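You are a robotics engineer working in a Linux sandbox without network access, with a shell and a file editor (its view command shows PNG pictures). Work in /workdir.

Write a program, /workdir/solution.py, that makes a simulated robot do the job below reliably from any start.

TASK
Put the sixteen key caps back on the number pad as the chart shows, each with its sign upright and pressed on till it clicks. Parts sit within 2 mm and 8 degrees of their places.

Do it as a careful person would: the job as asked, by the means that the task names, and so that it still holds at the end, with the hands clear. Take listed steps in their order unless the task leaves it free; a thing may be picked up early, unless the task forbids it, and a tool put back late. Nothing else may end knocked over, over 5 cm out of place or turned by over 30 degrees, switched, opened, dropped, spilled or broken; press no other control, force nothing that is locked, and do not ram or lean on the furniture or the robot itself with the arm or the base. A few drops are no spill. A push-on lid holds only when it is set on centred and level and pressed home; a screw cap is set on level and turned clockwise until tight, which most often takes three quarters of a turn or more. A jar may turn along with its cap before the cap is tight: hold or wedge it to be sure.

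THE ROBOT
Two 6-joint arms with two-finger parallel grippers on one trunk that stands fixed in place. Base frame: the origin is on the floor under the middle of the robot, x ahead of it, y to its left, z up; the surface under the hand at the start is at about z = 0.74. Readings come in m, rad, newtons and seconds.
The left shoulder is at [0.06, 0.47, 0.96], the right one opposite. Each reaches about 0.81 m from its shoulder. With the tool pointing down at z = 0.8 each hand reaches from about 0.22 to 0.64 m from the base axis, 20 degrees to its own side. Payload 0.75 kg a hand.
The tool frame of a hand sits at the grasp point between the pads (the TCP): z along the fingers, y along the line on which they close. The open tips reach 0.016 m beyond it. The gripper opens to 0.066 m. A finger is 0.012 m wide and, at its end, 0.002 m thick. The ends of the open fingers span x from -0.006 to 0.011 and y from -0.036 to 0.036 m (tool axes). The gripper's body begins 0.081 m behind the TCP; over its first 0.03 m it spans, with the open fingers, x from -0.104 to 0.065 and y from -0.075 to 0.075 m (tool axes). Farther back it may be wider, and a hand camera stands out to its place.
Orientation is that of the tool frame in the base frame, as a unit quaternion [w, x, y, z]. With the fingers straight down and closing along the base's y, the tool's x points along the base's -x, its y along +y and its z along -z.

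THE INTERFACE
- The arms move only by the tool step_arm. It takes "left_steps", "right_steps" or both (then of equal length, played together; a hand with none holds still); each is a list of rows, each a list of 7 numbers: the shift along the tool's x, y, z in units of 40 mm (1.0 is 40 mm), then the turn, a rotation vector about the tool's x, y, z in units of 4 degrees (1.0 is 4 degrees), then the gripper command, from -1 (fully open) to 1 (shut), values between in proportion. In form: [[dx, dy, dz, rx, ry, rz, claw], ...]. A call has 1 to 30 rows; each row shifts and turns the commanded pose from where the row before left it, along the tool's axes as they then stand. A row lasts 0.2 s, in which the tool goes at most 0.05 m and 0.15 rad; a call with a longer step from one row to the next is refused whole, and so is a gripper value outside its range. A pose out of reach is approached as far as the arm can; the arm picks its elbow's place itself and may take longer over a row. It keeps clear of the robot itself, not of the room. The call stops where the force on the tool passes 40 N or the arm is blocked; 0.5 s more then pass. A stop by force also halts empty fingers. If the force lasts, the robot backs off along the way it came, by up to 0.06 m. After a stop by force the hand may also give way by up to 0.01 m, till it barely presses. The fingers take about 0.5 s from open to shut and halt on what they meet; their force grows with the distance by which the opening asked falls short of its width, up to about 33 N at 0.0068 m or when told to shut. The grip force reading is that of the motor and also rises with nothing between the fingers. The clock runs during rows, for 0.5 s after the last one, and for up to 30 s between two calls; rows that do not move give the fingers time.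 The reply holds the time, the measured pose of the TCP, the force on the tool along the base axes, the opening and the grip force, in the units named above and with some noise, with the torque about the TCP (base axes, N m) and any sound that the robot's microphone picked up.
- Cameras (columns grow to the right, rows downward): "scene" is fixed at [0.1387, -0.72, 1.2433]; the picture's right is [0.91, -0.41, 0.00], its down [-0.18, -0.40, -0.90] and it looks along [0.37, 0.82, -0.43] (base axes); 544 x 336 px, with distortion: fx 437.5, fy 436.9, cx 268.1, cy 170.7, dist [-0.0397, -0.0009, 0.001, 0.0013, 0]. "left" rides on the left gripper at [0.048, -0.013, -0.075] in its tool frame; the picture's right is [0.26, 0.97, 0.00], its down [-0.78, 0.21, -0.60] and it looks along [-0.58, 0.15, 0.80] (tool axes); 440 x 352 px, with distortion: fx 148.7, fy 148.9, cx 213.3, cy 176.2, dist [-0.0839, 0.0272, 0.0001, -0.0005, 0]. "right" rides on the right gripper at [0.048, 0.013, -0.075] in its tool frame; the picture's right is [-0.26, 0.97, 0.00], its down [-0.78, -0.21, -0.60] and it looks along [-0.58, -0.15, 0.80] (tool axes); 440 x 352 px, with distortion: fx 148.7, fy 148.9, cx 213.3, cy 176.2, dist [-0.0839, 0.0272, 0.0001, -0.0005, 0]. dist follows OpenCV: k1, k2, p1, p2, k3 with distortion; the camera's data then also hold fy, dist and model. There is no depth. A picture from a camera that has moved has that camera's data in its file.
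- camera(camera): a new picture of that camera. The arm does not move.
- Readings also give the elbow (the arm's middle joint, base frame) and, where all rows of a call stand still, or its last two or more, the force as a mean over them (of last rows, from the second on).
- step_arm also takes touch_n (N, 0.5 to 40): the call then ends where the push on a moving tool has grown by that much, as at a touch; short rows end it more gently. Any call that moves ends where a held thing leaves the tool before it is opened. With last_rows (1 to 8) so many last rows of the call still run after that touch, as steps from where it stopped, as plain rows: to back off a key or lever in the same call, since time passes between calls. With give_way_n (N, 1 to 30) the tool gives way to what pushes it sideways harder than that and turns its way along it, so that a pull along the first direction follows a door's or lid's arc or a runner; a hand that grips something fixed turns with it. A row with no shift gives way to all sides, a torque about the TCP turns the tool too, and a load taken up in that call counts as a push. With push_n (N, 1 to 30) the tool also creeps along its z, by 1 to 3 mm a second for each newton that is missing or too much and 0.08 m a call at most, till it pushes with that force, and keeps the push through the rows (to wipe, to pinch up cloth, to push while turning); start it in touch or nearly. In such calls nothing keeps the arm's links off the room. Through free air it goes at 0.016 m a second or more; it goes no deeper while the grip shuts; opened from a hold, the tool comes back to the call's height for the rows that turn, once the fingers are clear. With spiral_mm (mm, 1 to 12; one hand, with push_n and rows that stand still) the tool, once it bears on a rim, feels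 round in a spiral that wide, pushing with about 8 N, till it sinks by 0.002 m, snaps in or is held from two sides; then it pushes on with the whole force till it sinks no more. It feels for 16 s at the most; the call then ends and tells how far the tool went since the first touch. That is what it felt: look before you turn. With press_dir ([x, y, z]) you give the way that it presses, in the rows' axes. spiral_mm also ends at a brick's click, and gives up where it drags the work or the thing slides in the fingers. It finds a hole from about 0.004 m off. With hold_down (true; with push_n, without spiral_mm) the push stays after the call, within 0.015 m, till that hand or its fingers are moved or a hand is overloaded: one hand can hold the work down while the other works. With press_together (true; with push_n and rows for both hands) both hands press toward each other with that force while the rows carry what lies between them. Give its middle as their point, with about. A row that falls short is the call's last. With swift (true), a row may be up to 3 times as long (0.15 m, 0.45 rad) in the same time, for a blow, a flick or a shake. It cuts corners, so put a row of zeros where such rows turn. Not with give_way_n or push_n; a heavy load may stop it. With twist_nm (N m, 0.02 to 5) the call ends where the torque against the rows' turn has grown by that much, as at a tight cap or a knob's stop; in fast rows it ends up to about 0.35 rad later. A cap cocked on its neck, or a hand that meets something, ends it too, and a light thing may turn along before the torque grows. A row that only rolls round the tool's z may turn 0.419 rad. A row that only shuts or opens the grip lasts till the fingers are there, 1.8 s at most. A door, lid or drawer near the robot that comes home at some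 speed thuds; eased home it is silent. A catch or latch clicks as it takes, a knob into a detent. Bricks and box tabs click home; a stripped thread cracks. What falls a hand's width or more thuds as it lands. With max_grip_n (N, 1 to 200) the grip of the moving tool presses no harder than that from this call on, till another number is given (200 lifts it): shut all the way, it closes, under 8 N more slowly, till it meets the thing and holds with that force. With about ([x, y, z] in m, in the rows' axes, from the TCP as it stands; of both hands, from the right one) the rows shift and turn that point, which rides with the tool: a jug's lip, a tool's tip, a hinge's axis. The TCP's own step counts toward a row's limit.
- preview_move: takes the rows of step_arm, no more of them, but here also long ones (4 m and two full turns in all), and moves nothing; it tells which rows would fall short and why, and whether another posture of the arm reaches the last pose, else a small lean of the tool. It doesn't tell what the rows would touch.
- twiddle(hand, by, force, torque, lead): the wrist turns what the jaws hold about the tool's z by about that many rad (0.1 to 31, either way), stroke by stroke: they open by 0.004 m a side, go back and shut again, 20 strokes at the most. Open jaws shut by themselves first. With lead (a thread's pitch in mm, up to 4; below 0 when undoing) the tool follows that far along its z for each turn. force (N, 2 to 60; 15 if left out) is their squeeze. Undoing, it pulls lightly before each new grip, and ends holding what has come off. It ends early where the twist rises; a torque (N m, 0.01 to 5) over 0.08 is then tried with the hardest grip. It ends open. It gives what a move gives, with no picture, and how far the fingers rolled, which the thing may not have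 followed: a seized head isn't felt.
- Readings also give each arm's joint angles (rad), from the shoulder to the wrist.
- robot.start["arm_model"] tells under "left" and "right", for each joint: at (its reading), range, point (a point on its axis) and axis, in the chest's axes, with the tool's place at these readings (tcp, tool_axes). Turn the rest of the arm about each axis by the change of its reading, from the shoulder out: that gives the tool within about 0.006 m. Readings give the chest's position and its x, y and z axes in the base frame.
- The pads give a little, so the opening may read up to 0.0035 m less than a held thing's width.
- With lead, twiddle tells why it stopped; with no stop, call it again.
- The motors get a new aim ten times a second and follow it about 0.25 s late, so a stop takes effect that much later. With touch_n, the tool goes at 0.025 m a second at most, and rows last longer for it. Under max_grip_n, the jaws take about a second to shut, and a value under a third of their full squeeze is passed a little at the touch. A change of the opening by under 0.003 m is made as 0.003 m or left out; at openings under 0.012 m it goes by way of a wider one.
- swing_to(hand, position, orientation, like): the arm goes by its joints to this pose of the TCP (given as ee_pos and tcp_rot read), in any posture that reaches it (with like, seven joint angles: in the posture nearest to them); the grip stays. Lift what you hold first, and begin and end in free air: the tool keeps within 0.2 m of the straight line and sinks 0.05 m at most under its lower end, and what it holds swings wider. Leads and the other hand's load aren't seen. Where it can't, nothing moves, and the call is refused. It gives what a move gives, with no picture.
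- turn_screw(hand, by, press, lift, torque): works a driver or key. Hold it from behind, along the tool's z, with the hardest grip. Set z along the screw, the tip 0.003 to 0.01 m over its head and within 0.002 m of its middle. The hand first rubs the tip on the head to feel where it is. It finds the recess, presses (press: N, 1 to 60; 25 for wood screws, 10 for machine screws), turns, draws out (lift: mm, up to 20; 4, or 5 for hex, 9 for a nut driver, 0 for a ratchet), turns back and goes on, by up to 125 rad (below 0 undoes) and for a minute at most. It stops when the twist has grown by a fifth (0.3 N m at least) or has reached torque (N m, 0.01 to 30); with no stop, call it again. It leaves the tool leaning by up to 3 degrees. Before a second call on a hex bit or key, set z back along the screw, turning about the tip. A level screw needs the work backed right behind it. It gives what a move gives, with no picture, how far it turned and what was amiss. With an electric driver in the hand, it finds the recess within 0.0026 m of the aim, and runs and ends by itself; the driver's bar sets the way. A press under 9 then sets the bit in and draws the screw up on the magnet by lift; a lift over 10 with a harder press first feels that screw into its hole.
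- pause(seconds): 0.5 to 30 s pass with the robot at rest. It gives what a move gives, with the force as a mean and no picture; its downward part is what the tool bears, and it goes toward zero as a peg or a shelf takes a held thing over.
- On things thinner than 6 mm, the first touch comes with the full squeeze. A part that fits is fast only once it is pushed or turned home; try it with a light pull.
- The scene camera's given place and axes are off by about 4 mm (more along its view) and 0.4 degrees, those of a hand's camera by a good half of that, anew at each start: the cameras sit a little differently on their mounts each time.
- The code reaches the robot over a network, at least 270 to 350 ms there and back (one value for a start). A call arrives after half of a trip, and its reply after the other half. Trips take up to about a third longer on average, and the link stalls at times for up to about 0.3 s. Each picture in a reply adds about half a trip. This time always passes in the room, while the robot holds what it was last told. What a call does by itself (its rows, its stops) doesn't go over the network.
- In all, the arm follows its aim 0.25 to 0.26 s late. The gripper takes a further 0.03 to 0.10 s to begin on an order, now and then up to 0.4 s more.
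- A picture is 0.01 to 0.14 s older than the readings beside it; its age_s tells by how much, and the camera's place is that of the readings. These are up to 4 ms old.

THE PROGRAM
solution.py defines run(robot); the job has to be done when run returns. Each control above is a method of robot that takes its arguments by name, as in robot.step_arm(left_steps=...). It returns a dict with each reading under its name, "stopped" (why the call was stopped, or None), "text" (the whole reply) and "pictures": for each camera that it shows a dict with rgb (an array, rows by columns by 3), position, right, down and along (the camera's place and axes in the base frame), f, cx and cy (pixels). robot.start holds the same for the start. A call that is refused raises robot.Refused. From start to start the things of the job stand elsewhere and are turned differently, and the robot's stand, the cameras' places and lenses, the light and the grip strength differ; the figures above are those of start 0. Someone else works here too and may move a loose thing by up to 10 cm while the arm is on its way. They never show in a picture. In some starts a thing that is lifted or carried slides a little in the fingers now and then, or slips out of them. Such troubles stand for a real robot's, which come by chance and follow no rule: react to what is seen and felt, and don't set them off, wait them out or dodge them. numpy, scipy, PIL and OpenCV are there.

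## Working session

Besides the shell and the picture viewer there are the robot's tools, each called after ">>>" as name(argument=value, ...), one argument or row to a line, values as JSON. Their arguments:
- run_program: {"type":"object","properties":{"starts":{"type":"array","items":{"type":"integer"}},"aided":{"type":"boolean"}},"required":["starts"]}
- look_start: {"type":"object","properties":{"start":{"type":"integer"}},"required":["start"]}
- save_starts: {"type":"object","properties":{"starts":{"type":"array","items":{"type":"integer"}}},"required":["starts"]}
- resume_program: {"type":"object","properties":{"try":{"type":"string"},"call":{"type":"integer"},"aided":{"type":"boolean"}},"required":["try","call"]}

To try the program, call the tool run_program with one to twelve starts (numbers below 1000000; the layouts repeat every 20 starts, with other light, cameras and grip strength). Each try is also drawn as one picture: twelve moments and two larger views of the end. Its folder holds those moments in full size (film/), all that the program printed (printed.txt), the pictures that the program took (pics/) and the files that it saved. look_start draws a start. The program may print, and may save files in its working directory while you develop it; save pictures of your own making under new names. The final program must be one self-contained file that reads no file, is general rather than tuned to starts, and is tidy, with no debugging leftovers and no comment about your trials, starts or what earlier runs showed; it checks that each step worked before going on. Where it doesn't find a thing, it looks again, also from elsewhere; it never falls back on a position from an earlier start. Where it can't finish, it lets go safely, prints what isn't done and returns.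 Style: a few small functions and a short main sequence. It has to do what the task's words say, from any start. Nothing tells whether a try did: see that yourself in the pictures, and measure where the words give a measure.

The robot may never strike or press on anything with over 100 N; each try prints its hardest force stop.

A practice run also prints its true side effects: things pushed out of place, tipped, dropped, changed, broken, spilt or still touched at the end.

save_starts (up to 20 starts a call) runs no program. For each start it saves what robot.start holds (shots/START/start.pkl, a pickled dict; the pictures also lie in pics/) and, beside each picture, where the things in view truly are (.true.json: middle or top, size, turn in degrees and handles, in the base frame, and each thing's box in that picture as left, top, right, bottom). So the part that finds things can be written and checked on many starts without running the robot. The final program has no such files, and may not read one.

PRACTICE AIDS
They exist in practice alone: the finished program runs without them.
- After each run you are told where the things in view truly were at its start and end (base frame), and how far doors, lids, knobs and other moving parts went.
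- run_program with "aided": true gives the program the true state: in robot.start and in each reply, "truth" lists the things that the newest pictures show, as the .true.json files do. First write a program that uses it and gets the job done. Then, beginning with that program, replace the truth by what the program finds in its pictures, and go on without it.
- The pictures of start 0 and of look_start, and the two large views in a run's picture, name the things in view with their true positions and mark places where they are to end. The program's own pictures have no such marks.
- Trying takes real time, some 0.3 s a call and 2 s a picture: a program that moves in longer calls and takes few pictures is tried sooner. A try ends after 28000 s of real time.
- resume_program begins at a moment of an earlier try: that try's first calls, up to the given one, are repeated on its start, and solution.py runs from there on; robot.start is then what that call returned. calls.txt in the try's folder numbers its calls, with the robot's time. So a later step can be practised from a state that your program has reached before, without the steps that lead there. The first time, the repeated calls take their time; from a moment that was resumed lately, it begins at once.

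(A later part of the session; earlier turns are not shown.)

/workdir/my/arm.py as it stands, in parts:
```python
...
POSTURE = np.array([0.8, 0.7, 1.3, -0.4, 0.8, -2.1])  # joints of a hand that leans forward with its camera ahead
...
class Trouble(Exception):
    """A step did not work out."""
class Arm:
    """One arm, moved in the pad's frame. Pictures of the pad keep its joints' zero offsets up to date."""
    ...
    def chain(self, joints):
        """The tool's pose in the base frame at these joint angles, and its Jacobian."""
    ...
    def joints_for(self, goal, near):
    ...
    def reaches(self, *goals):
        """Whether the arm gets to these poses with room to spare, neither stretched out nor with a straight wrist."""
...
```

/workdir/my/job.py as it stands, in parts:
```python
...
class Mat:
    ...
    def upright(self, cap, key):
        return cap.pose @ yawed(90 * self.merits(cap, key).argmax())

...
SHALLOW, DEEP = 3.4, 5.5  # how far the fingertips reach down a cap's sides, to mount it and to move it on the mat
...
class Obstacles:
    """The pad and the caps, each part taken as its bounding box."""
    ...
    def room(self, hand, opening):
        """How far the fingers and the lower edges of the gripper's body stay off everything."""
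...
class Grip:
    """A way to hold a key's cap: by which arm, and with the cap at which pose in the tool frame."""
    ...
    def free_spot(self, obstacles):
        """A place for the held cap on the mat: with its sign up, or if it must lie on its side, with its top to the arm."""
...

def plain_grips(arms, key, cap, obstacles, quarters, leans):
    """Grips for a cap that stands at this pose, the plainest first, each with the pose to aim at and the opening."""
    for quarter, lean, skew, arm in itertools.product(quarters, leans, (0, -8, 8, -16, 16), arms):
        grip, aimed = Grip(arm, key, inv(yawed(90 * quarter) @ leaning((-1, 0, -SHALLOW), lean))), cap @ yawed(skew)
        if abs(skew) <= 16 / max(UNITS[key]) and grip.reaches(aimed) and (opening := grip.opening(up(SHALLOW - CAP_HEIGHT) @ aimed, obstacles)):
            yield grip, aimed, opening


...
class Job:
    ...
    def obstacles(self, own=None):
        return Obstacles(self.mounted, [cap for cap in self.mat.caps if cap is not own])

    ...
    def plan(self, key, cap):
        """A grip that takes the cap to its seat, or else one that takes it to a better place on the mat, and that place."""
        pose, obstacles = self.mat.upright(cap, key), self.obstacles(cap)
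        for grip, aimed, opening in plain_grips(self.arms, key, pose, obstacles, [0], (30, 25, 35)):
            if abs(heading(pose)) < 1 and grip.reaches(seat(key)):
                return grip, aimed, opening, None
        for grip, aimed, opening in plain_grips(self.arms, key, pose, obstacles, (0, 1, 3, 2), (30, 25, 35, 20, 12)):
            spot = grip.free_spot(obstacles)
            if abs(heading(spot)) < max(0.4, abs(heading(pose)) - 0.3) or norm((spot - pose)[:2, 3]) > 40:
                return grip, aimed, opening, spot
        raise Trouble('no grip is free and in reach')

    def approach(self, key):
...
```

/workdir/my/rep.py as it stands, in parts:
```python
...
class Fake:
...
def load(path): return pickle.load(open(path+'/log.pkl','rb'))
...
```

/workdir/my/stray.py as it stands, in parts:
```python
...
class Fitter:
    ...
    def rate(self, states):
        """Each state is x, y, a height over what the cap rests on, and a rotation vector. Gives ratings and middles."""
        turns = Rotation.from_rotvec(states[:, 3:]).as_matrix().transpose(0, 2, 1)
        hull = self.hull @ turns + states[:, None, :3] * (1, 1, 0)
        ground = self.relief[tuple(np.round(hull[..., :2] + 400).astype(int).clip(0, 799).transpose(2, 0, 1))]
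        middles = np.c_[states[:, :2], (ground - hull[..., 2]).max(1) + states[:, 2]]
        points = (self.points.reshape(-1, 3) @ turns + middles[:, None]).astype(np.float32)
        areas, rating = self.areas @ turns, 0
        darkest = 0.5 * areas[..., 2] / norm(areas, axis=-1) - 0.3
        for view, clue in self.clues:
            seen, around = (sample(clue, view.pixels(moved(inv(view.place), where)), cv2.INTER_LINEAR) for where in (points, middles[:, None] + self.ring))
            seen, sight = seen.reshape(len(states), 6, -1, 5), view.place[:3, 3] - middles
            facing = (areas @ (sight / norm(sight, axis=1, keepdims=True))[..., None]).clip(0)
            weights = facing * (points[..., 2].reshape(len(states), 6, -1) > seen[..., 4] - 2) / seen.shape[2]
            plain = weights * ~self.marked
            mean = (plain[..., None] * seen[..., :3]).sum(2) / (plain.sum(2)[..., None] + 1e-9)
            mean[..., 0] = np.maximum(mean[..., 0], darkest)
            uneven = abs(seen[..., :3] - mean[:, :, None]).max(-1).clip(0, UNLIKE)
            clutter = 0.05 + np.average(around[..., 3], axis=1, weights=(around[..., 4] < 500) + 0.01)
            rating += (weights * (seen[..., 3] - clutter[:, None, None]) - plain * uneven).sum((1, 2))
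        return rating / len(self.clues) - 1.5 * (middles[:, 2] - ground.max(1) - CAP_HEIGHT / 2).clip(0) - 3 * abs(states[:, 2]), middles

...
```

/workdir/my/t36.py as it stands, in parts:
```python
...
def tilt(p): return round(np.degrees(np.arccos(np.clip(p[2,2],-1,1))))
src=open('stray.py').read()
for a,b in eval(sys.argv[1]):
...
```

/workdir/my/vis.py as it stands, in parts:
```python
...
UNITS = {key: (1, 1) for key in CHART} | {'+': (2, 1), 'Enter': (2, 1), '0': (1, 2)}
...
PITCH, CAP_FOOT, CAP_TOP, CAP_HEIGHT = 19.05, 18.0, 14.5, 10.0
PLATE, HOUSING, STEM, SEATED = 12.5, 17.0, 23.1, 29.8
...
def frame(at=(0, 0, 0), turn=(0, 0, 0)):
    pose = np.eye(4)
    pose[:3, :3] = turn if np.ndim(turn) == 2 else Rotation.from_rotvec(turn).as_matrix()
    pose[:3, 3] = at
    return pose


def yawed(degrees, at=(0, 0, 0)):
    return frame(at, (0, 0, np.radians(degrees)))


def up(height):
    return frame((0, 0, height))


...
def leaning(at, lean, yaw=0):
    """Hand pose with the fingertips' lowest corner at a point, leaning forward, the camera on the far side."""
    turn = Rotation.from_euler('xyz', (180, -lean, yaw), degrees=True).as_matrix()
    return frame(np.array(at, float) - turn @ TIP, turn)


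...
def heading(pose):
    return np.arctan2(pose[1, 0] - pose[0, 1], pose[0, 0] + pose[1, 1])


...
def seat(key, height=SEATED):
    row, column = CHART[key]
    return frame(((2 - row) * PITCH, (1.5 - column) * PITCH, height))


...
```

```bash
cd /workdir; cat my/t37.py; cat my/t25.py; cat my/rep.py; cat my/movers.py; ls runs | tail -30
```

```text
from rep import *
L=load('../runs/027_start23'); R=Fake(L[0][2])
arms=[Arm(R,'right'),Arm(R,'left')]
for a in arms: a.pad=frame((520,-50,748))
print(arms[0].limits, arms[0].points)
def ok(a,g,elbow):
    try: j=a.joints_for(g,POSTURE)
    except Trouble: return False
    least=np.maximum(a.limits[:,0]+.1,(-9,-9,elbow,-1.7,.2,-9)); most=np.minimum(a.limits[:,1]-.06,(9,9,9,1.7,9,9))
    return ((least<j)&(j<most)).all()
for elbow,h in ((.5,60),(.5,30),(.25,60),(.25,30),(0.0,30)):
  for lean in (30,35,38):
    row=[]
    for y in (-200,-140,-90,-45,0,50,100,140,200):
        best=[]
        for yaw in (0,):
            x=60
            while any(ok(a,leaning((x+5,y,4),lean,w),elbow) and ok(a,leaning((x+5,y,h),lean,w),elbow) for a in arms for w in (yaw-16,yaw,yaw+16)): x+=5
            best.append(x)
        row.append(best[0])
    print(elbow,h,lean,row)
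ob=Obstacles({'Num'},[])
for lean in (30,35,38,40): print(lean,ob.room(leaning((120,-100,4.5),lean),32),ob.room(leaning((120,0,4.5),lean),32),ob.room(leaning((120,0,6.6),lean),32))
j=arms[0].joints_for(leaning((112,-50,5),35,4),POSTURE); print(j)
from t24 import *
def settle(p,units):
    t=tilt(p); m=middle(p); body=cap_block(units)
    u=p[:3,2]; ax=np.cross((0,0,1),u); ax/=norm(ax)+1e-9
    to=0 if t<60 else 99.9 if t<130 else 180
    R=frame(turn=ax*np.radians(to-t))@frame(turn=p[:3,:3])
    if to==99.9:
        k=np.argmin(abs(R[2,:2])); a=R[:3,k]; h=np.cross((0,0,1),R[:3,2]); h/=norm(h); h*=np.sign(h@a)
        R=frame(turn=R[:3,2]*np.arctan2(np.cross(a,h)@R[:3,2],a@h))@R
    return frame((*(m-middle(R))[:2],-moved(R,body)[:,2].min()))@R
rng=np.random.default_rng(int(sys.argv[1]))
for n in range(14):
    i=rng.integers(16); key=ORDER[i]; job.mounted={'Num',*ORDER[:i]}; fill(ORDER[:i+1])
    at=(rng.uniform(-90,70),rng.uniform(-130,130))
    if n%2: at=(rng.uniform(-45,45),rng.uniform(-38,38))
    R=frame(turn=Rotation.random(random_state=rng).as_matrix()); R=frame((*at,0))@R
    if (abs(np.array(at))<CASE/2+8).all():
        ob=Obstacles(job.mounted,[]); z=60
        pts=np.vstack([np.linspace(a,b,9) for a in cap_block(UNITS[key]) for b in cap_block(UNITS[key])])
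        while ob.clearance(moved(up(z)@R,pts))>0.05 and z>5: z-=0.5
        pose=up(z)@R
    else:
        pose=settle(R,UNITS[key])
        if job.obstacles().clearance(moved(pose,cap_block(UNITS[key])))<1: continue
    t0=time.time(); out=['%s %s tilt %d:'%(key,np.round(middle(pose)),tilt(pose))]
    try:
        for r in range(5):
            g,aimed,op=stray_grip(job.arms,key,pose,job.obstacles()); spot=g.free_spot(job.obstacles())
            e=Rotation.from_matrix((g.hand(aimed) @ frame(turn=(np.pi, 0, 0)))[:3, :3]).as_euler('ZXY', degrees=True)
            out.append('%s yaw%d roll%d lean%d w%d op%d room%.1f -> %s tilt %d |'%(g.arm.side[0],e[0],e[1],-e[2],g.width,op,job.obstacles().room(g.hand(aimed),op),np.round(middle(spot)[:2]),tilt(spot)))
            pose=settle(spot,UNITS[key])
            if tilt(pose)<5: break
    except Trouble as e: out.append(str(e))
    print(*out,'%.0fs'%(time.time()-t0),flush=True)
import sys; sys.path.insert(0,'/workdir/my')
from dev import *
for _f in ('vis','stray','arm','job','spy'): exec(open(f'/workdir/my/{_f}.py').read())
def note(*w,quiet=False,**v):
    if not quiet and w[0]!='go': print(*w,*(f'{k}={np.round(x, 2) if not isinstance(x, (str, type(None), bool)) else x}' for k,x in v.items()))
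def unpack(r):
    r=dict(r); r['pictures']={c:{**p,'rgb':cv2.imdecode(p['rgb'],1)} for c,p in r['pictures'].items()}; return r
class Fake:
    def __init__(s,start): s.start=unpack(start)
def load(path): return pickle.load(open(path+'/log.pkl','rb'))
def views(path):
    out=[]; n=0
    for e in load(path):
        n+=e[0] in('camera','step_arm','swing_to','pause')
        if e[0]=='camera': pic=e[2]
        if e[0]=='view':
            v=View(unpack(pic)['pictures'][e[1]]); I=e[2]; v.place=I['place']; v.side=e[1]; v.info=I; v.call=n; v.truth=pic.get('truth',[])
            cam=I['camera'] if 'camera' in I else inv(I['tool']); v.camera=cam
            for hull, side in itertools.product(GRIPPER, (1, -1)): v.paint(v.hidden, moved(inv(cam), (hull + (0, I['opening'] / 2, 0)) * (1, side, 1)), 255, 3)
            out.append(v)
    return out
TRUE={'/':(.582,.093,-94),'*':(.520,-.192,-85),'-':(.452,.038,-77),'+':(.455,.092,-85),'7':(.454,-.2465,-81),'8':(.522,.143,-85),'9':(.521,.042,-93),'4':(.587,-.191,-100),'5':(.452,.145,-79),'6':(.517,-.247,-94),'1':(.457,-.194,-86),'2':(.523,-.142,-79),'3':(.453,-.141,-80),'0':(.5175,.096,-90),'Del':(.584,.043,-91),'Enter':(.586,-.142,-96)}
TRUE={k:np.array([x*1000-520,y*1000+50,a+90]) for k,(x,y,a) in TRUE.items()}
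def who(at):
    k=min(TRUE,key=lambda k:np.hypot(*(TRUE[k][:2]-at[:2]))); return k if np.hypot(*(TRUE[k][:2]-at[:2]))<9 else None
def mkview(p,side,I,n,truth):
    v=View({**p,'rgb':cv2.imdecode(p['rgb'],1)}); v.place=I['place']; v.side=side; v.info=I; v.call=n; v.truth=truth
    cam=I['camera'] if 'camera' in I else inv(I['tool']); v.camera=cam
    for hull, s in itertools.product(GRIPPER, (1, -1)): v.paint(v.hidden, moved(inv(cam), (hull + (0, I['opening'] / 2, 0)) * (1, s, 1)), 255, 3)
    return v
def case(name):
    run,n,key,I,vs,T=pickle.load(open('/workdir/my/cases/%s.pkl'%name,'rb'))
    return run,n,key,I,[mkview(*v) for v in vs],T
def rawviews(path):
    n=0
    for e in load(path):
        n+=e[0] in('camera','step_arm','swing_to','pause')
        if e[0]=='camera': pic=e[2]
        if e[0]=='view': yield (pic['pictures'][e[1]],e[1],e[2],n,pic.get('truth',[]))
from rep import *
import glob
for run in sorted(glob.glob('../runs/01[45]_*')+glob.glob('../runs/026_start[34578]')+glob.glob('../runs/02[7-9]_*')):
    L=load(run); n=0; seen=set(); found=[]
    for e in L:
        n+=e[0] in('camera','step_arm','swing_to','pause')
        if e[0]=='note' and e[1][0] in('cap','stray'): pass
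        if e[0]=='note' and e[1][0] in ('forget',): found.append(('forget',n,np.round(e[2]['at']).tolist()))
        if e[0]=='note' and e[1][0]=='cap' and e[1][1] not in seen:
            k=e[1][1]; seen.add(k); at=e[2]['at']; d=at[:2]-TRUE[k][:2]
            if norm(d)>5: found.append((k,n,TRUE[k].round().tolist(),np.round(at[[0,1,5]]).tolist(),round(norm(d))))
    print(run[8:],[f for f in found if f[0]!='forget'])
015_start17
015_start18
015_start19
015_start20
015_start9
016_start15
017_start15
018_start15
019_start15
020_start15
021_start15
022_start15
023_start18
024_start18
025_start1
025_start2
026_start3
026_start4
026_start5
026_start6
026_start7
026_start8
027_start21
027_start22
027_start23
027_start24
027_start25
027_start26
027_start27
027_start28
```

```bash
cd /workdir/my; cat > t38.py <<'E'
from rep import *
L=load('../runs/027_start23'); R=Fake(L[0][2]); del L
arms=[Arm(R,'right'),Arm(R,'left')]
for a in arms: a.pad=frame((520,-50,748))
np.set_printoptions(precision=2,suppress=True,linewidth=200)
print(arms[0].limits, arms[0].points, arms[1].points)
for y in (-140,-45,0,50,100):
  for x in (60,100,130,150):
    for a in arms:
      for lean,yaw in ((35,0),(35,16*(1 if a.side=='right' else -1))):
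        try: j=a.joints_for(leaning((x,y,4),lean,yaw),POSTURE)
        except Trouble: j=None
        print(x,y,a.side,lean,yaw,j)
E
python t38.py; python movers.py
```

```text
[[-3.05  3.05]
 [-1.82  1.22]
 [ 0.03  3.11]
 [-3.05  3.05]
 [-1.83  2.2 ]
 [-3.05  3.05]] [[  60.1 -470.   911.9]
 [  60.1 -470.   959.9]
 [ 133.9 -379.2 1242.5]
 [ 259.8 -224.3 1255.4]
 [ 322.8 -146.9 1261.8]
 [ 321.3 -148.6 1157.1]] [[  60.1  470.   911.8]
 [  60.1  470.   959.9]
 [ 134.7  336.4 1224.7]
 [ 231.9  162.4 1241.8]
 [ 280.4   75.4 1250.3]
 [ 279.2   77.4 1145.6]]
60 -140 right 35 0 [ 0.61  0.81  1.47 -0.81  0.48 -1.87]
60 -140 right 35 16 [ 0.55  0.77  1.55 -0.6   0.27 -2.33]
60 -140 left 35 0 None
60 -140 left 35 -16 None
100 -140 right 35 0 [ 0.57  0.9   1.27 -0.66  0.53 -2.07]
100 -140 right 35 16 [ 0.51  0.86  1.36 -0.39  0.35 -2.58]
100 -140 left 35 0 None
100 -140 left 35 -16 None
130 -140 right 35 0 [ 0.54  0.98  1.1  -0.56  0.59 -2.21]
130 -140 right 35 16 [ 0.48  0.94  1.19 -0.28  0.43 -2.72]
130 -140 left 35 0 None
130 -140 left 35 -16 None
150 -140 right 35 0 [ 0.52  1.05  0.96 -0.5   0.65 -2.3 ]
150 -140 right 35 16 [ 0.46  1.01  1.06 -0.23  0.49 -2.79]
150 -140 left 35 0 None
150 -140 left 35 -16 None
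60 -45 right 35 0 [ 0.76  0.99  1.09 -0.65  0.71 -1.96]
60 -45 right 35 16 [ 0.7   0.93  1.22 -0.53  0.48 -2.31]
60 -45 left 35 0 None
60 -45 left 35 -16 None
100 -45 right 35 0 [ 0.71  1.12  0.82 -0.55  0.79 -2.12]
100 -45 right 35 16 [ 0.66  1.04  0.99 -0.4   0.58 -2.49]
100 -45 left 35 0 None
100 -45 left 35 -16 None
130 -45 right 35 0 [ 0.68  1.28  0.48 -0.47  0.93 -2.27]
130 -45 right 35 16 [ 0.63  1.15  0.75 -0.32  0.68 -2.61]
130 -45 left 35 0 None
130 -45 left 35 -16 None
150 -45 right 35 0 None
150 -45 right 35 16 [ 0.61  1.28  0.49 -0.26  0.8  -2.69]
150 -45 left 35 0 None
150 -45 left 35 -16 None
60 0 right 35 0 [ 0.81  1.13  0.8  -0.59  0.86 -2.02]
60 0 right 35 16 [ 0.77  1.03  1.   -0.49  0.61 -2.33]
60 0 left 35 0 None
60 0 left 35 -16 None
100 0 right 35 0 None
100 0 right 35 16 [ 0.72  1.18  0.69 -0.37  0.74 -2.5 ]
100 0 left 35 0 None
100 0 left 35 -16 None
130 0 right 35 0 None
130 0 right 35 16 None
130 0 left 35 0 None
130 0 left 35 -16 None
150 0 right 35 0 None
150 0 right 35 16 None
150 0 left 35 0 None
150 0 left 35 -16 None
60 50 right 35 0 None
60 50 right 35 16 [ 0.83  1.23  0.6  -0.42  0.82 -2.38]
60 50 left 35 0 None
60 50 left 35 -16 [ 0.83  1.23  0.6  -0.42  0.82 -2.39]
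100 50 right 35 0 None
100 50 right 35 16 None
100 50 left 35 0 None
100 50 left 35 -16 None
130 50 right 35 0 None
130 50 right 35 16 None
130 50 left 35 0 None
130 50 left 35 -16 None
150 50 right 35 0 None
150 50 right 35 16 None
150 50 left 35 0 None
150 50 left 35 -16 None
60 100 right 35 0 None
60 100 right 35 16 None
60 100 left 35 0 [ 0.81  1.13  0.8  -0.59  0.86 -2.02]
60 100 left 35 -16 [ 0.77  1.03  1.   -0.48  0.61 -2.33]
100 100 right 35 0 None
100 100 right 35 16 None
100 100 left 35 0 None
100 100 left 35 -16 [ 0.72  1.18  0.69 -0.37  0.74 -2.5 ]
130 100 right 35 0 None
130 100 right 35 16 None
130 100 left 35 0 None
130 100 left 35 -16 None
150 100 right 35 0 None
150 100 right 35 16 None
150 100 left 35 0 None
150 100 left 35 -16 None
014_start3 [('5', 185, [-68.0, 195.0, 11.0], [-25.0, 192.0, 17.0], 43)]
014_start4 []
014_start5 []
014_start6 []
014_start7 []
014_start8 []
015_start10 []
015_start11 []
015_start12 []
015_start13 [('+', 246, [-65.0, 142.0, 5.0], [-44.0, 120.0, 0.0], 30)]
015_start14 []
015_start15 []
015_start16 []
015_start17 []
015_start18 []
015_start19 [('+', 247, [-65.0, 142.0, 5.0], [-41.0, 89.0, 0.0], 58)]
015_start20 []
015_start9 []
026_start3 [('9', 208, [1.0, 92.0, -3.0], [15.0, 66.0, -8.0], 30)]
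026_start4 []
026_start5 []
026_start7 []
026_start8 []
027_start21 []
027_start22 []
027_start23 []
027_start24 []
027_start25 []
027_start26 []
027_start27 []
027_start28 []
```

View /workdir/start0/pics/000_scene.png

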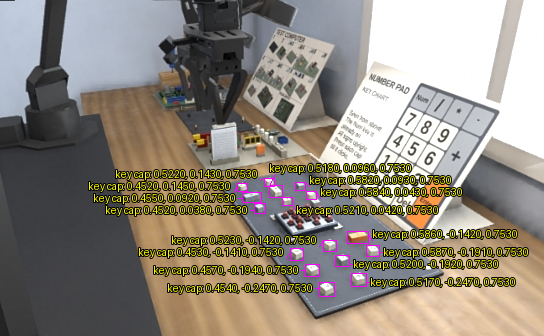

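```bash
cd /workdir; ls runs/027_start27 runs/027_start27/film; grep -v "^\[[0-9]*\] \(survey\|touch\|held\|shut\|seated\|pad\|fingers\)" runs/027_start27/notes.txt | head -80
```

```text
runs/027_start27:
calls.txt
film
film.png
log.pkl
notes.txt
pics
printed.txt
solution.py

runs/027_start27/film:
00_0s.png
01_36s.png
02_61s.png
03_121s.png
04_173s.png
05_265s.png
06_341s.png
07_527s.png
08_761s.png
09_997s.png
10_1132s.png
11_1280s.png
[18] cap / d=[-0.29 -0.08  0.    0.    0.   -0.26] at=[ 62.31 142.42  10.     0.     0.    -3.31] fit=0.98 score=[0.98 0.16 0.98 0.16] arm=left spot=[-85.  25.  10.  -0.  -0.   0.]
[25] DROP / at=[-60.12  46.28  44.06] speed=49.53
[25] TROUBLE / dropped on purpose
[38] examine / centre=[-75.83  35.82] at=[-44.59  60.12   5.25] tilt=5.91 rating=75.8
[46] examine / centre=[-44.59  60.12] at=[-45.14  59.98   5.24] tilt=1.42 rating=81.01
[49] cap / d=[ 0.12 -0.27  0.    0.    0.   -0.4 ] at=[-45.    59.97  10.     0.     0.    -1.36] fit=0.86 score=[0.98 0.18 0.98 0.18] arm=right spot=[-85.  25.  10.   0.  -0.  -0.]
[53] down at=[-0.58 -0.35 -0.37 -0.16 -0.1   0.57] F=4.2 opening=16.2
[60] cap / d=[ 0.12 -0.07  0.    0.    0.    1.64] at=[-83.83  24.77  10.     0.     0.     2.46] fit=0.84 score=[0.98 0.11 0.98 0.11] arm=right spot=None
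[70] land / at=[-1.29  0.25 32.8 ] F=5.0
[72] pressed / at=[-0.95 -0.67 29.52] F=-0.6 clicked=True
[78] forget at=[ 66.36 -90.75] fit=0.0
[78] cap * d=[0.89 0.87 0.   0.   0.   1.22] at=[   0.9  -141.03   10.      0.      0.      5.35] fit=0.9 score=[0.98 0.68 0.33 0.66] arm=right spot=None
[87] DROP * at=[ 24.95 -51.36  44.  ] speed=2.61
[87] TROUBLE * dropped on purpose
[99] examine * centre=[ 26.87 -50.38] at=[112.39 -51.29   4.66] tilt=168.29 rating=62.09
[107] examine * centre=[112.39 -51.29] at=[112.59 -50.82   5.  ] tilt=0.84 rating=62.45
[107] stray * arm=right hand=[  4.  -0. -35.] tip=[112.59 -50.82   5.  ] width=18.04 opening=32.04 room=2.39 spot=[-85.    25.     5.08] tilt=0.47
[121] REPLY step_arm None stopped in row 4 (right hand): the held thing left the tool; the commanded pose is now the measured one
[121] TROUBLE * stopped in row 4 (right hand): the held thing left the tool; the commanded pose is now the measured one
[133] examine * centre=[111.15 -51.53] at=[110.97 -52.26   4.93] tilt=0.14 rating=61.54
[133] stray * arm=right hand=[ 64.96   0.   -35.  ] tip=[110.97 -52.26   2.93] width=18.03 opening=32.03 room=5.94 spot=[-85.  25.   5.] tilt=0.01
[167] TROUBLE * the fingers do not hold the cap
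[180] examine * centre=[111.49 -52.49] at=[126.72 -42.62   5.12] tilt=173.39 rating=55.02
[180] TROUBLE * no grip is free and in reach
[188] examine * centre=[126.56 -43.17] at=[127.04 -42.1    4.79] tilt=1.71 rating=54.69
[188] TROUBLE * no grip is free and in reach
[196] examine * centre=[126.89 -42.06] at=[126.47 -42.03   5.02] tilt=0.26 rating=54.26
[196] TROUBLE * no grip is free and in reach
[198] cap - d=[0.57 0.54 0.   0.   0.   0.06] at=[-66.68  88.04  10.     0.     0.    12.75] fit=0.83 score=[0.87 0.79 0.71 0.8 ] arm=right spot=None
[207] land - at=[-0.98  0.9  33.02] F=5.6
[209] pressed - at=[-0.44  0.07 29.75] F=-0.2 clicked=True
[215] cap 7 d=[ 1.32 -0.03  0.    0.    0.    0.9 ] at=[ -64.65 -196.05   10.      0.      0.      9.44] fit=0.83 score=[ 0.98 -0.13  0.75 -0.13] arm=right spot=None
[226] land 7 at=[ 0.29 -0.31 31.41] F=1.7
[228] pressed 7 at=[ 0.66  0.1  30.48] F=-0.3 clicked=True
[235] cap 8 d=[ 0.93 -0.14  0.    0.    0.   -0.78] at=[  3.37 193.41  10.     0.     0.     4.76] fit=0.89 score=[0.98 0.46 0.93 0.46] arm=left spot=[-85.  25.  10.  -0.  -0.   0.]
[239] down at=[ 1.1  -2.27  1.06 -0.81 -0.47 -0.12] F=2.7 opening=15.1
[246] cap 8 d=[0.23 0.31 0.   0.   0.   0.15] at=[-84.32  24.28  10.     0.     0.     0.89] fit=0.86 score=[0.99 0.48 0.95 0.48] arm=right spot=None
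[254] DROP 8 at=[-9.91 13.57 48.26] speed=31.34
[254] TROUBLE 8 dropped on purpose
[266] examine 8 centre=[0.55 9.07] at=[-19.05  21.11  26.  ] tilt=137.88 rating=70.35
[266] stray 8 arm=left hand=[-91.73   0.   -35.  ] tip=[-19.05  21.11  26.  ] width=18.0 opening=32.0 room=2.91 spot=[-85.    90.     9.84] tilt=78.15
[283] down at=[-0.28  1.3  -0.13  0.43 -0.01 -0.05] F=5.7 opening=17.2
[296] examine 8 centre=[-81.85  93.75] at=[-83.93  93.21   7.68] tilt=99.01 rating=71.27
[296] stray 8 arm=left hand=[-126.71    0.    -35.  ] tip=[-83.93  93.21   5.68] width=18.0 opening=32.0 room=8.69 spot=[-85.    75.     8.23] tilt=24.01
[312] down at=[-0.36 -0.15  0.   -0.29 -0.12  0.15] F=4.8 opening=17.3
[318] cap 8 d=[ 0.26 -0.12  0.    0.    0.   -0.08] at=[-87.48  73.87  10.     0.     0.   -62.43] fit=0.86 score=[0.49 0.94 0.49 0.98] arm=left spot=[-85.  25.  10.  -0.  -0.   0.]
[324] down at=[ 0.18 -1.18  0.33 -0.2  -0.25  0.03] F=2.0 opening=15.6
[331] cap 8 d=[-0.11  0.05  0.    0.    0.    0.79] at=[-85.01  24.06  10.     0.     0.     1.37] fit=0.86 score=[0.99 0.48 0.95 0.48] arm=right spot=None
[341] land 8 at=[-0.2  -0.08 32.34] F=3.4
[343] pressed 8 at=[ 0.32  0.05 29.68] F=-2.0 clicked=True
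[347] forget at=[ 25.05 -72.58] fit=0.37
[350] cap + d=[ 0.04  0.25  0.    0.    0.   -0.54] at=[-64.09 142.33  10.     0.     0.     4.36] fit=0.83 score=[ 0.97 -1.    0.91 -1.  ] arm=left spot=[-85.   0.  10.  -0.  -0.   0.]
[354] down at=[-1.   -2.4  -0.37 -0.29 -0.37 -0.29] F=6.7 opening=16.2
[361] cap + d=[ 0.03  0.15  0.    0.    0.   -0.13] at=[-86.38  -1.29  10.     0.     0.    -2.7 ] fit=0.84 score=[ 0.99 -1.    0.94 -1.  ] arm=right spot=None
[369] DROP + at=[-17.77 -20.66  48.43] speed=54.42
[369] TROUBLE + dropped on purpose
[381] examine + centre=[  2.09 -30.13] at=[-34.59 -13.24  26.83] tilt=30.97 rating=41.03
[389] examine + centre=[-34.59 -13.24] at=[-33.95 -11.59  26.83] tilt=33.53 rating=51.46
[389] stray + arm=right hand=[-30.51  -0.   -35.  ] tip=[-33.95 -11.59  26.83] width=37.05 opening=51.05 room=3.74 spot=[  -0.   -170.      9.03] tilt=32.26
[405] down at=[ 0.85  2.1  -0.39  0.21 -0.21  0.2 ] F=6.3 opening=34.5
[411] cap + d=[ 0.47 -0.36  0.    0.    0.   -0.4 ] at=[   1.62 -164.04   10.      0.      0.     19.63] fit=0.81 score=[ 0.99 -1.    0.94 -1.  ] arm=right spot=None
[422] land + at=[-0.68  0.08 31.79] F=2.1
[424] pressed + at=[ 0.05  0.4  30.3 ] F=0.4 clicked=True
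[431] cap 0 d=[-0.3  -0.43  0.    0.    0.   -0.16] at=[ -2.09 145.95  10.     0.     0.    -0.45] fit=0.88 score=[ 0.98 -1.    0.98 -1.  ] arm=left spot=None
[453] land 0 at=[ 0.04  0.03 30.77] F=2.4
[455] pressed 0 at=[ 0.15  0.03 29.81] F=-0.4 clicked=True
[464] forget at=[ 28.43 -74.88] fit=0.33
[472] TROUBLE Enter no grip is free and in reach
[472] TROUBLE Enter no grip is free and in reach
[472] TROUBLE Enter no grip is free and in reach
[480] examine * centre=[126.45 -42.03] at=[ 25.94 -71.42   8.02] tilt=99.35 rating=40.54
[488] examine * centre=[ 25.94 -71.42] at=[ 25.89 -71.48   8.14] tilt=97.14 rating=50.59
[488] stray * arm=right hand=[ 88.71   0.   -25.  ] tip=[ 25.89 -71.48   6.14] width=18.0 opening=32.0 room=5.35 spot=[ -35.   -170.      9.32] tilt=86.14
[505] down at=[ 1.63  0.96 -1.46 -0.11 -0.55  0.33] F=1.9 opening=17.2
[518] examine * centre=[ -35.   -165.01] at=[ -31.79 -165.94    8.83] tilt=95.99 rating=52.06
[518] stray * arm=right hand=[-93.56  -0.   -25.  ] tip=[ -31.79 -165.94    6.83] width=18.0 opening=32.0 room=6.29 spot=[-85.    25.     8.92] tilt=31.01
[531] down at=[ 0.7  -1.35 -0.96  0.02 -0.34  0.25] F=4.9 opening=17.3
[537] cap * d=[ 0.4  -0.02  0.    0.    0.    0.28] at=[-81.31  19.83  10.     0.     0.     3.44] fit=0.88 score=[0.97 0.67 0.32 0.65] arm=right spot=None
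[547] land * at=[-0.38 -0.25 30.77] F=3.1
[549] pressed * at=[ 0.49 -0.16 30.08] F=0.3 clicked=True
```

```bash
cd /workdir/my; mkdir -p old3; cp vis.py stray.py arm.py job.py spy.py old3/
python - <<'E'
import re
def sub(f,a,b):
    s=open(f).read(); assert s.count(a)==1,(f,a,s.count(a)); open(f,'w').write(s.replace(a,b))
sub('stray.py',"""            rating += (weights * (seen[..., 3] - clutter[:, None, None]) - plain * uneven).sum((1, 2))""",
"""            gain = seen[..., 3] - clutter[:, None, None] * (abs(seen[..., 4] - PLATE) > 1)
            rating += (weights * gain - plain * uneven).sum((1, 2))""")
sub('job.py',"""def plain_grips(arms, key, cap, obstacles, quarters, leans):
    \"\"\"Grips for a cap that stands at this pose, the plainest first, each with the pose to aim at and the opening.\"\"\"
    for quarter, lean, skew, arm in itertools.product(quarters, leans, (0, -8, 8, -16, 16), arms):
        grip, aimed = Grip(arm, key, inv(yawed(90 * quarter) @ leaning((-1, 0, -SHALLOW), lean))), cap @ yawed(skew)
        if abs(skew) <= 16 / max(UNITS[key]) and grip.reaches(aimed) and (opening := grip.opening(up(SHALLOW - CAP_HEIGHT) @ aimed, obstacles)):
            yield grip, aimed, opening
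""","""def plain_grips(arms, key, cap, obstacles, quarters, leans, most_skew):
    \"\"\"Grips for a cap that stands at this pose, the plainest first, each with the pose to aim at and the opening.\"\"\"
    skews = sorted(range(-most_skew, most_skew + 1, 8), key=abs)
    for quarter, lean, skew, arm in itertools.product(quarters, leans, skews, arms):
        grip, aimed = Grip(arm, key, inv(yawed(90 * quarter) @ leaning((-1, 0, -SHALLOW), lean))), cap @ yawed(skew)
        if grip.reaches(aimed) and (opening := grip.opening(up(SHALLOW - CAP_HEIGHT) @ aimed, obstacles)):
            yield grip, aimed, opening
""")
sub('job.py',"""        pose, obstacles = self.mat.upright(cap, key), self.obstacles(cap)
        for grip, aimed, opening in plain_grips(self.arms, key, pose, obstacles, [0], (30, 25, 35)):
            if abs(heading(pose)) < 1 and grip.reaches(seat(key)):
                return grip, aimed, opening, None
        for grip, aimed, opening in plain_grips(self.arms, key, pose, obstacles, (0, 1, 3, 2), (30, 25, 35, 20, 12)):
            spot = grip.free_spot(obstacles)
            if abs(heading(spot)) < max(0.4, abs(heading(pose)) - 0.3) or norm((spot - pose)[:2, 3]) > 40:
                return grip, aimed, opening, spot
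        raise Trouble('no grip is free and in reach')
""","""        pose, obstacles, skew = self.mat.upright(cap, key), self.obstacles(cap), 16 // max(UNITS[key])
        grips = functools.partial(plain_grips, self.arms, key, pose, obstacles)
        for grip, aimed, opening in grips([0], (30, 25, 35), skew):
            if abs(heading(pose)) < 1 and grip.reaches(seat(key)):
                return grip, aimed, opening, None
        for grip, aimed, opening in itertools.chain(grips((0, 1, 3, 2), (30, 25, 35, 20, 12), skew), grips((0, 1, 3, 2), (35, 37), 32)):
            spot = grip.free_spot(obstacles)
            if abs(heading(spot)) < max(0.4, abs(heading(pose)) - 0.3) or norm((spot - pose)[:2, 3]) > 40:
                return grip, aimed, opening, spot
        raise Trouble('no grip is free and in reach')
""")
E
cat > t39.py <<'E'
from rep import *
L=load('../runs/027_start23'); R=Fake(L[0][2]); del L
arms=[Arm(R,'right'),Arm(R,'left')]
for a in arms: a.pad=frame((520,-50,748))
def ok(a,g,m):
    try: j=a.joints_for(g,POSTURE)
    except Trouble: return False
    least=np.maximum(a.limits[:,0]+.1,(-9,-9,.4,-1.7,.2,-9)); most=np.minimum(a.limits[:,1]-m,(9,9,9,1.7,9,9))
    return ((least<j)&(j<most)).all()
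for m in (.06,.02):
 for sk in (16,32):
  for lean in (35,37):
    row=[]
    for y in (-90,-45,0,25,50,100,140):
            x=40
            while any(ok(a,leaning((x+3,y,4),lean,w),m) for a in arms for w in range(-sk,sk+1,8)): x+=3
            row.append(x)
    print(m,sk,lean,row)
ob=Obstacles({'Num'},[])
for lean in (30,35,36,37,38,40): print(lean,ob.room(leaning((120,-100,0),lean),32),ob.room(leaning((100,50,0),lean,32),32),ob.room(leaning((100,50,4.5),lean,32),32))
E
python t39.py
```

```text
0.06 16 35 [160, 130, 94, 70, 43, 94, 127]
0.06 16 37 [166, 136, 100, 76, 49, 100, 133]
0.06 32 35 [160, 136, 103, 85, 64, 103, 133]
0.06 32 37 [169, 142, 109, 91, 70, 109, 136]
0.02 16 35 [166, 139, 103, 79, 52, 103, 133]
0.02 16 37 [172, 142, 109, 85, 58, 109, 139]
0.02 32 35 [169, 142, 109, 94, 70, 109, 139]
0.02 32 37 [175, 148, 115, 100, 79, 115, 145]
30 3.0124999999999993 3.0124999999999993 7.512499999999999
35 3.014339410908775 3.014339410908775 3.8323933501415683
36 1.6049179221944736 0.9915459934744213 3.6985283725547173
37 0.9693487703848795 0.0 3.0408785922416435
38 0.5854772888417727 0.0 0.5854772888417976
40 0.0 0.0 0.0
```

```bash
cd /workdir/my; cat > t39.py <<'E'
from rep import *
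L=load('../runs/027_start23'); R=Fake(L[0][2]); del L
arms=[Arm(R,'right'),Arm(R,'left')]
for a in arms: a.pad=frame((520,-50,748))
def ok(a,g,m):
    try: j=a.joints_for(g,POSTURE)
    except Trouble: return False
    least=np.maximum(a.limits[:,0]+.1,(-9,-9,.4,-1.7,.2,-9)); most=np.minimum(a.limits[:,1]-m,(9,9,9,1.7,9,9))
    return ((least<j)&(j<most)).all()
for m in (.06,):
 for sk in (16,):
  for lean in (40,45,50,55):
    row=[]
    for y in (-90,-45,0,25,50,100,140):
            x=40
            while any(ok(a,leaning((x+3,y,10),-lean,180+w),m) for a in arms for w in range(-sk,sk+1,8)): x+=3
            row.append(x)
    print(m,sk,lean,row)
ob=Obstacles({'Num'},[])
for lean in (40,45,50,55): print(lean,ob.room(leaning((100,50,10),-lean,196),32), arms[0].joints_for(leaning((70,50,10),-lean,196),POSTURE))
E
python t39.py; python - <<'E'
import json,glob
print(open('/workdir/start0/pics/000_scene.json').read()[:600])
f=glob.glob('/workdir/shots/0/*/*scene*true.json')+glob.glob('/workdir/shots/0/*scene*true.json'); print(f)
for t in json.load(open(f[0])) if f else []:
    if 'key' not in str(t.get('name')): print(t)
E
```

```text
0.06 16 40 [175, 145, 112, 88, 61, 112, 142]
0.06 16 45 [184, 157, 121, 97, 73, 121, 154]
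0.06 16 50 [193, 163, 127, 106, 79, 127, 160]
0.06 16 55 [196, 166, 130, 109, 82, 130, 163]
40 6.652472354345424 [ 0.83  1.19  0.7  -0.54  0.71  0.87]
45 6.0173205357828365 [ 0.84  1.15  0.83 -0.74  0.59  1.06]
50 0.565725077359879 [ 0.85  1.13  0.92 -0.98  0.52  1.31]
55 0.0 [ 0.86  1.13  0.99 -1.27  0.49  1.59]
{"position": [0.1387, -0.72, 1.2433], "right": [0.9135, -0.4069, 0.0], "down": [-0.1768, -0.3969, -0.9007], "along": [0.3665, 0.8228, -0.4345], "f": 437.5, "cx": 268.1, "cy": 170.7, "fy": 436.9, "dist": [-0.0397, -0.0009, 0.001, 0.0013, 0], "model": "radial", "age_s": 0.088}
['/workdir/shots/0/pics/000_scene.true.json']Traceback (most recent call last):
  File "<stdin>", line 5, in <module>
AttributeError: 'str' object has no attribute 'get'
```

```bash
cd /workdir/my; grep -v "^\[[0-9]*\] \(survey\|touch\|held\|shut\|seated\|pad\|fingers\)" ../runs/027_start28/notes.txt | sed -n 1,75p | cut -c1-200; grep -B6 -A6 "no place" ../runs/027_start21/notes.txt | cut -c1-220 | head -60
```

```text
[18] cap / d=[-0.32 -0.1   0.    0.    0.   -0.  ] at=[ 62.07 142.39  10.     0.     0.    -3.46] fit=0.87 score=[0.99 0.15 0.99 0.15] arm=left spot=[-85.  25.  10.  -0.  -0.   0.]
[22] down at=[ 0.73 -0.86  0.36 -0.48 -0.26  0.11] F=5.1 opening=15.8
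[29] cap / d=[-0.08 -0.14  0.    0.    0.   -1.09] at=[-84.24  25.56  10.     0.     0.     0.84] fit=0.82 score=[0.98 0.15 0.98 0.15] arm=right spot=None
[40] land / at=[-0.45  1.43 32.95] F=1.4
[42] pressed / at=[-1.07 -0.4  29.28] F=-0.8 clicked=True
[48] cap * d=[ 0.7   0.36  0.    0.    0.   -0.64] at=[   0.59 -141.23   10.      0.      0.      4.91] fit=0.82 score=[0.97 0.63 0.3  0.64] arm=right spot=None
[63] DROP * at=[ 34.53 -19.31  44.  ] speed=7.12
[63] TROUBLE * dropped on purpose
[75] examine * centre=[ 36.39 -18.51] at=[ -52.37 -113.65    5.03] tilt=179.8 rating=-0.17
[83] examine * centre=[0 0] at=[ 21.23 -27.9   21.1 ] tilt=100.43 rating=-8.08
[133] examine * centre=[ -40 -130] at=[ 21.86 -26.78  22.1 ] tilt=111.26 rating=5.9
[142] examine * centre=[-40 130] at=[-119.74   72.      5.67] tilt=114.33 rating=-11.01
[151] examine * centre=[-130    0] at=[-134.76  -46.      5.33] tilt=106.5 rating=-7.66
[159] examine * centre=[  70 -120] at=[ 13.81 -21.6   25.3 ] tilt=35.19 rating=9.01
[167] examine * centre=[ 13.81 -21.6 ] at=[ 22.17 -27.2   20.96] tilt=108.61 rating=-10.21
[176] examine * centre=[ 70 120] at=[ -0.44 210.84  12.74] tilt=50.84 rating=-0.83
[185] examine * centre=[90  0] at=[ 21.06 -27.11  21.19] tilt=94.68 rating=5.68
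[193] examine * centre=[   0 -230] at=[  77.91 -266.66    5.79] tilt=119.3 rating=-11.82
[202] examine * centre=[  0 230] at=[-64.08 320.74   2.04] tilt=179.69 rating=4.58
[211] examine * centre=[-140 -160] at=[-139.4  -114.9     5.06] tilt=100.92 rating=-6.43
[220] examine * centre=[-140  160] at=[-193.21   58.8     2.  ] tilt=179.95 rating=-2.78
[220] TROUBLE * its cap is nowhere to be seen
[229] examine * centre=[ 36.39 -18.51] at=[ -59.06 -110.47   13.87] tilt=20.16 rating=-1.93
[237] examine * centre=[0 0] at=[ 20.91 -27.36  20.59] tilt=99.83 rating=-9.19
[287] examine * centre=[ -40 -130] at=[ 21.81 -25.96  22.58] tilt=113.72 rating=4.67
[296] examine * centre=[-40 130] at=[53.56 38.93 34.15] tilt=114.47 rating=-12.33
[305] examine * centre=[-130    0] at=[-134.95  -43.76    5.41] tilt=107.24 rating=-7.14
[313] examine * centre=[  70 -120] at=[ 13.82 -23.38  26.5 ] tilt=33.0 rating=7.48
[321] examine * centre=[ 13.82 -23.38] at=[ 20.53 -27.21  20.86] tilt=96.37 rating=-8.37
[330] examine * centre=[ 70 120] at=[ -9.96 212.28  13.51] tilt=89.61 rating=-0.0
[339] examine * centre=[90  0] at=[ 21.06 -27.69  21.16] tilt=93.81 rating=5.31
[347] examine * centre=[   0 -230] at=[ 110.11 -247.69    5.05] tilt=100.04 rating=-9.56
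[356] examine * centre=[  0 230] at=[-62.5  320.25   2.47] tilt=176.36 rating=4.6
[365] examine * centre=[-140 -160] at=[-139.09  -66.4     5.11] tilt=101.18 rating=-6.57
[374] examine * centre=[-140  160] at=[-79.16 250.     5.8 ] tilt=122.74 rating=-7.5
[374] TROUBLE * its cap is nowhere to be seen
[383] examine * centre=[ 36.39 -18.51] at=[ -63.53 -110.26   13.72] tilt=105.85 rating=-1.22
[391] examine * centre=[0 0] at=[ 20.74 -27.59  20.78] tilt=98.92 rating=-8.4
[441] examine * centre=[ -40 -130] at=[ 21.95 -26.03  22.23] tilt=111.98 rating=6.88
[449] examine * centre=[ 21.95 -26.03] at=[ 21.96 -27.04  21.18] tilt=106.67 rating=-5.76
[458] examine * centre=[-40 130] at=[49.17 46.15 34.55] tilt=128.53 rating=-12.78
[467] examine * centre=[-130    0] at=[-135.21  -42.83    5.04] tilt=100.5 rating=-6.89
[475] examine * centre=[  70 -120] at=[ 13.73 -23.57  26.4 ] tilt=36.58 rating=8.4
[483] examine * centre=[ 13.73 -23.57] at=[ 20.47 -27.24  20.89] tilt=96.38 rating=-8.56
[492] examine * centre=[ 70 120] at=[ -8.84 212.01  10.56] tilt=133.96 rating=-0.0
[501] examine * centre=[90  0] at=[ 21.29 -27.36  21.03] tilt=95.16 rating=5.27
[509] examine * centre=[   0 -230] at=[ 105.81 -251.71    5.81] tilt=124.55 rating=-10.26
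[518] examine * centre=[  0 230] at=[-57.26 320.89   1.98] tilt=179.93 rating=4.6
[527] examine * centre=[-140 -160] at=[-140.56 -112.39    5.07] tilt=101.13 rating=-7.08
[536] examine * centre=[-140  160] at=[-189.33   66.75    2.  ] tilt=179.92 rating=-6.82
[536] TROUBLE * its cap is nowhere to be seen
[539] cap - d=[ 0.52 -0.53  0.    0.    0.    1.33] at=[-66.61  87.51  10.     0.     0.    14.42] fit=0.81 score=[0.87 0.78 0.72 0.79] arm=right spot=None
[559] land - at=[-0.23  1.35 33.21] F=1.4
[561] pressed - at=[-0.36 -0.04 29.38] F=-2.0 clicked=True
[567] cap 7 d=[-0.02 -0.15  0.    0.    0.    0.1 ] at=[ -65.01 -195.87   10.      0.      0.      8.64] fit=0.86 score=[ 0.97 -0.14  0.77 -0.13] arm=right spot=None
[578] land 7 at=[-0.35 -0.76 32.13] F=2.1
[580] pressed 7 at=[-0.03 -0.67 30.23] F=-0.2 clicked=True
[587] cap 8 d=[-0.34  0.2   0.    0.    0.    0.24] at=[  3.21 194.1   10.     0.     0.     4.35] fit=0.86 score=[0.97 0.48 0.93 0.49] arm=left spot=[-85.  25.  10.  -0.  -0.   0.]
[593] down at=[ 0.25  0.2   1.73 -0.28 -0.32  0.18] F=7.5 opening=15.5
[600] cap 8 d=[-0.14 -0.13  0.    0.    0.   -1.27] at=[-85.    25.38  10.     0.     0.    -0.09] fit=0.83 score=[0.98 0.49 0.96 0.49] arm=right spot=None
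[617] land 8 at=[-0.34 -0.27 32.27] F=2.9
[619] pressed 8 at=[-0.14 -0.05 29.98] F=-1.1 clicked=True
[626] cap + d=[-0.05  0.36  0.    0.    0.    0.29] at=[-64.15 142.72  10.     0.     0.     4.55] fit=0.82 score=[ 0.98 -1.    0.92 -1.  ] arm=left spot=[-85.   0.  10.  -0.  -0.   0.]
[633] DROP + at=[-84.6   10.42  45.06] speed=43.66
[633] TROUBLE + dropped on purpose
[646] examine + centre=[-85.87  -6.91] at=[-82.46  24.25   5.12] tilt=4.54 rating=146.98
[654] examine + centre=[-82.46  24.25] at=[-79.76  24.1    5.06] tilt=1.25 rating=176.02
[656] cap + d=[ 0.21  0.09  0.    0.    0.   -0.23] at=[-80.98  24.24  10.     0.     0.     0.  ] fit=0.84 score=[ 0.94 -1.    0.98 -1.  ] arm=right spot=None
[665] land + at=[ 0.93  2.17 36.29] F=5.5
[669] land + at=[ 2.12  2.19 36.47] F=5.4
[674] land + at=[-0.14  1.87 35.76] F=6.6
[679] land + at=[-0.04  0.02 35.75] F=5.9
[681] TROUBLE + the cap does not come down on its stem
[683] down at=[ 2.46 -0.24  1.16  0.14 -0.45 -0.26] F=5.8 opening=14.5
[689] cap + d=[-0.15 -0.1   0.    0.    0.   -0.1 ] at=[-81.24  -0.08  10.     0.     0.     0.12] fit=0.79 score=[ 0.99 -1.    0.96 -1.  ] arm=right spot=None
[111] shut opening=14.5 before=[-0.46 -0.77  0.52] tip=[-0.46 -0.31  0.92] width=18.0
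[113] held ahead=0.22 score=0.7599999904632568 opening=14.5
[115] DROP - at=[-29.91  43.67  44.  ] speed=34.54
[115] TROUBLE - dropped on purpose
[127] examine - centre=[-18.56  30.61] at=[-34.16  89.15   9.18] tilt=101.53 rating=39.6
[136] examine - centre=[-34.16  89.15] at=[-33.84  86.95   7.75] tilt=86.58 rating=46.88
[136] TROUBLE - no place on the mat is free and in reach
[144] examine - centre=[-30.69  83.08] at=[-33.99  87.48   7.98] tilt=89.03 rating=49.9
[144] TROUBLE - no place on the mat is free and in reach
[152] examine - centre=[-30.8   83.63] at=[-34.19  87.45   8.06] tilt=89.44 rating=49.31
[152] TROUBLE - no place on the mat is free and in reach
[155] cap 7 d=[-0.04  0.34  0.    0.    0.   -0.04] at=[ -65.92 -196.21   10.      0.      0.      8.7 ] fit=0.94 score=[ 0.96 -0.12  0.65 -0.12] arm=right spot=None
[156] touch tip=[ -65.78 -193.49    0.1 ] F=2.8
[160] shut opening=14.6 before=[ 0.78 -0.23  0.23] tip=[0.32 0.05 0.24] width=18.0
[162] held ahead=-0.22 score=0.9300000071525574 opening=14.6
[165] held ahead=0.11 score=0.9399999976158142 opening=14.1
[166] land 7 at=[-0.02  0.09 32.26] F=2.9
```

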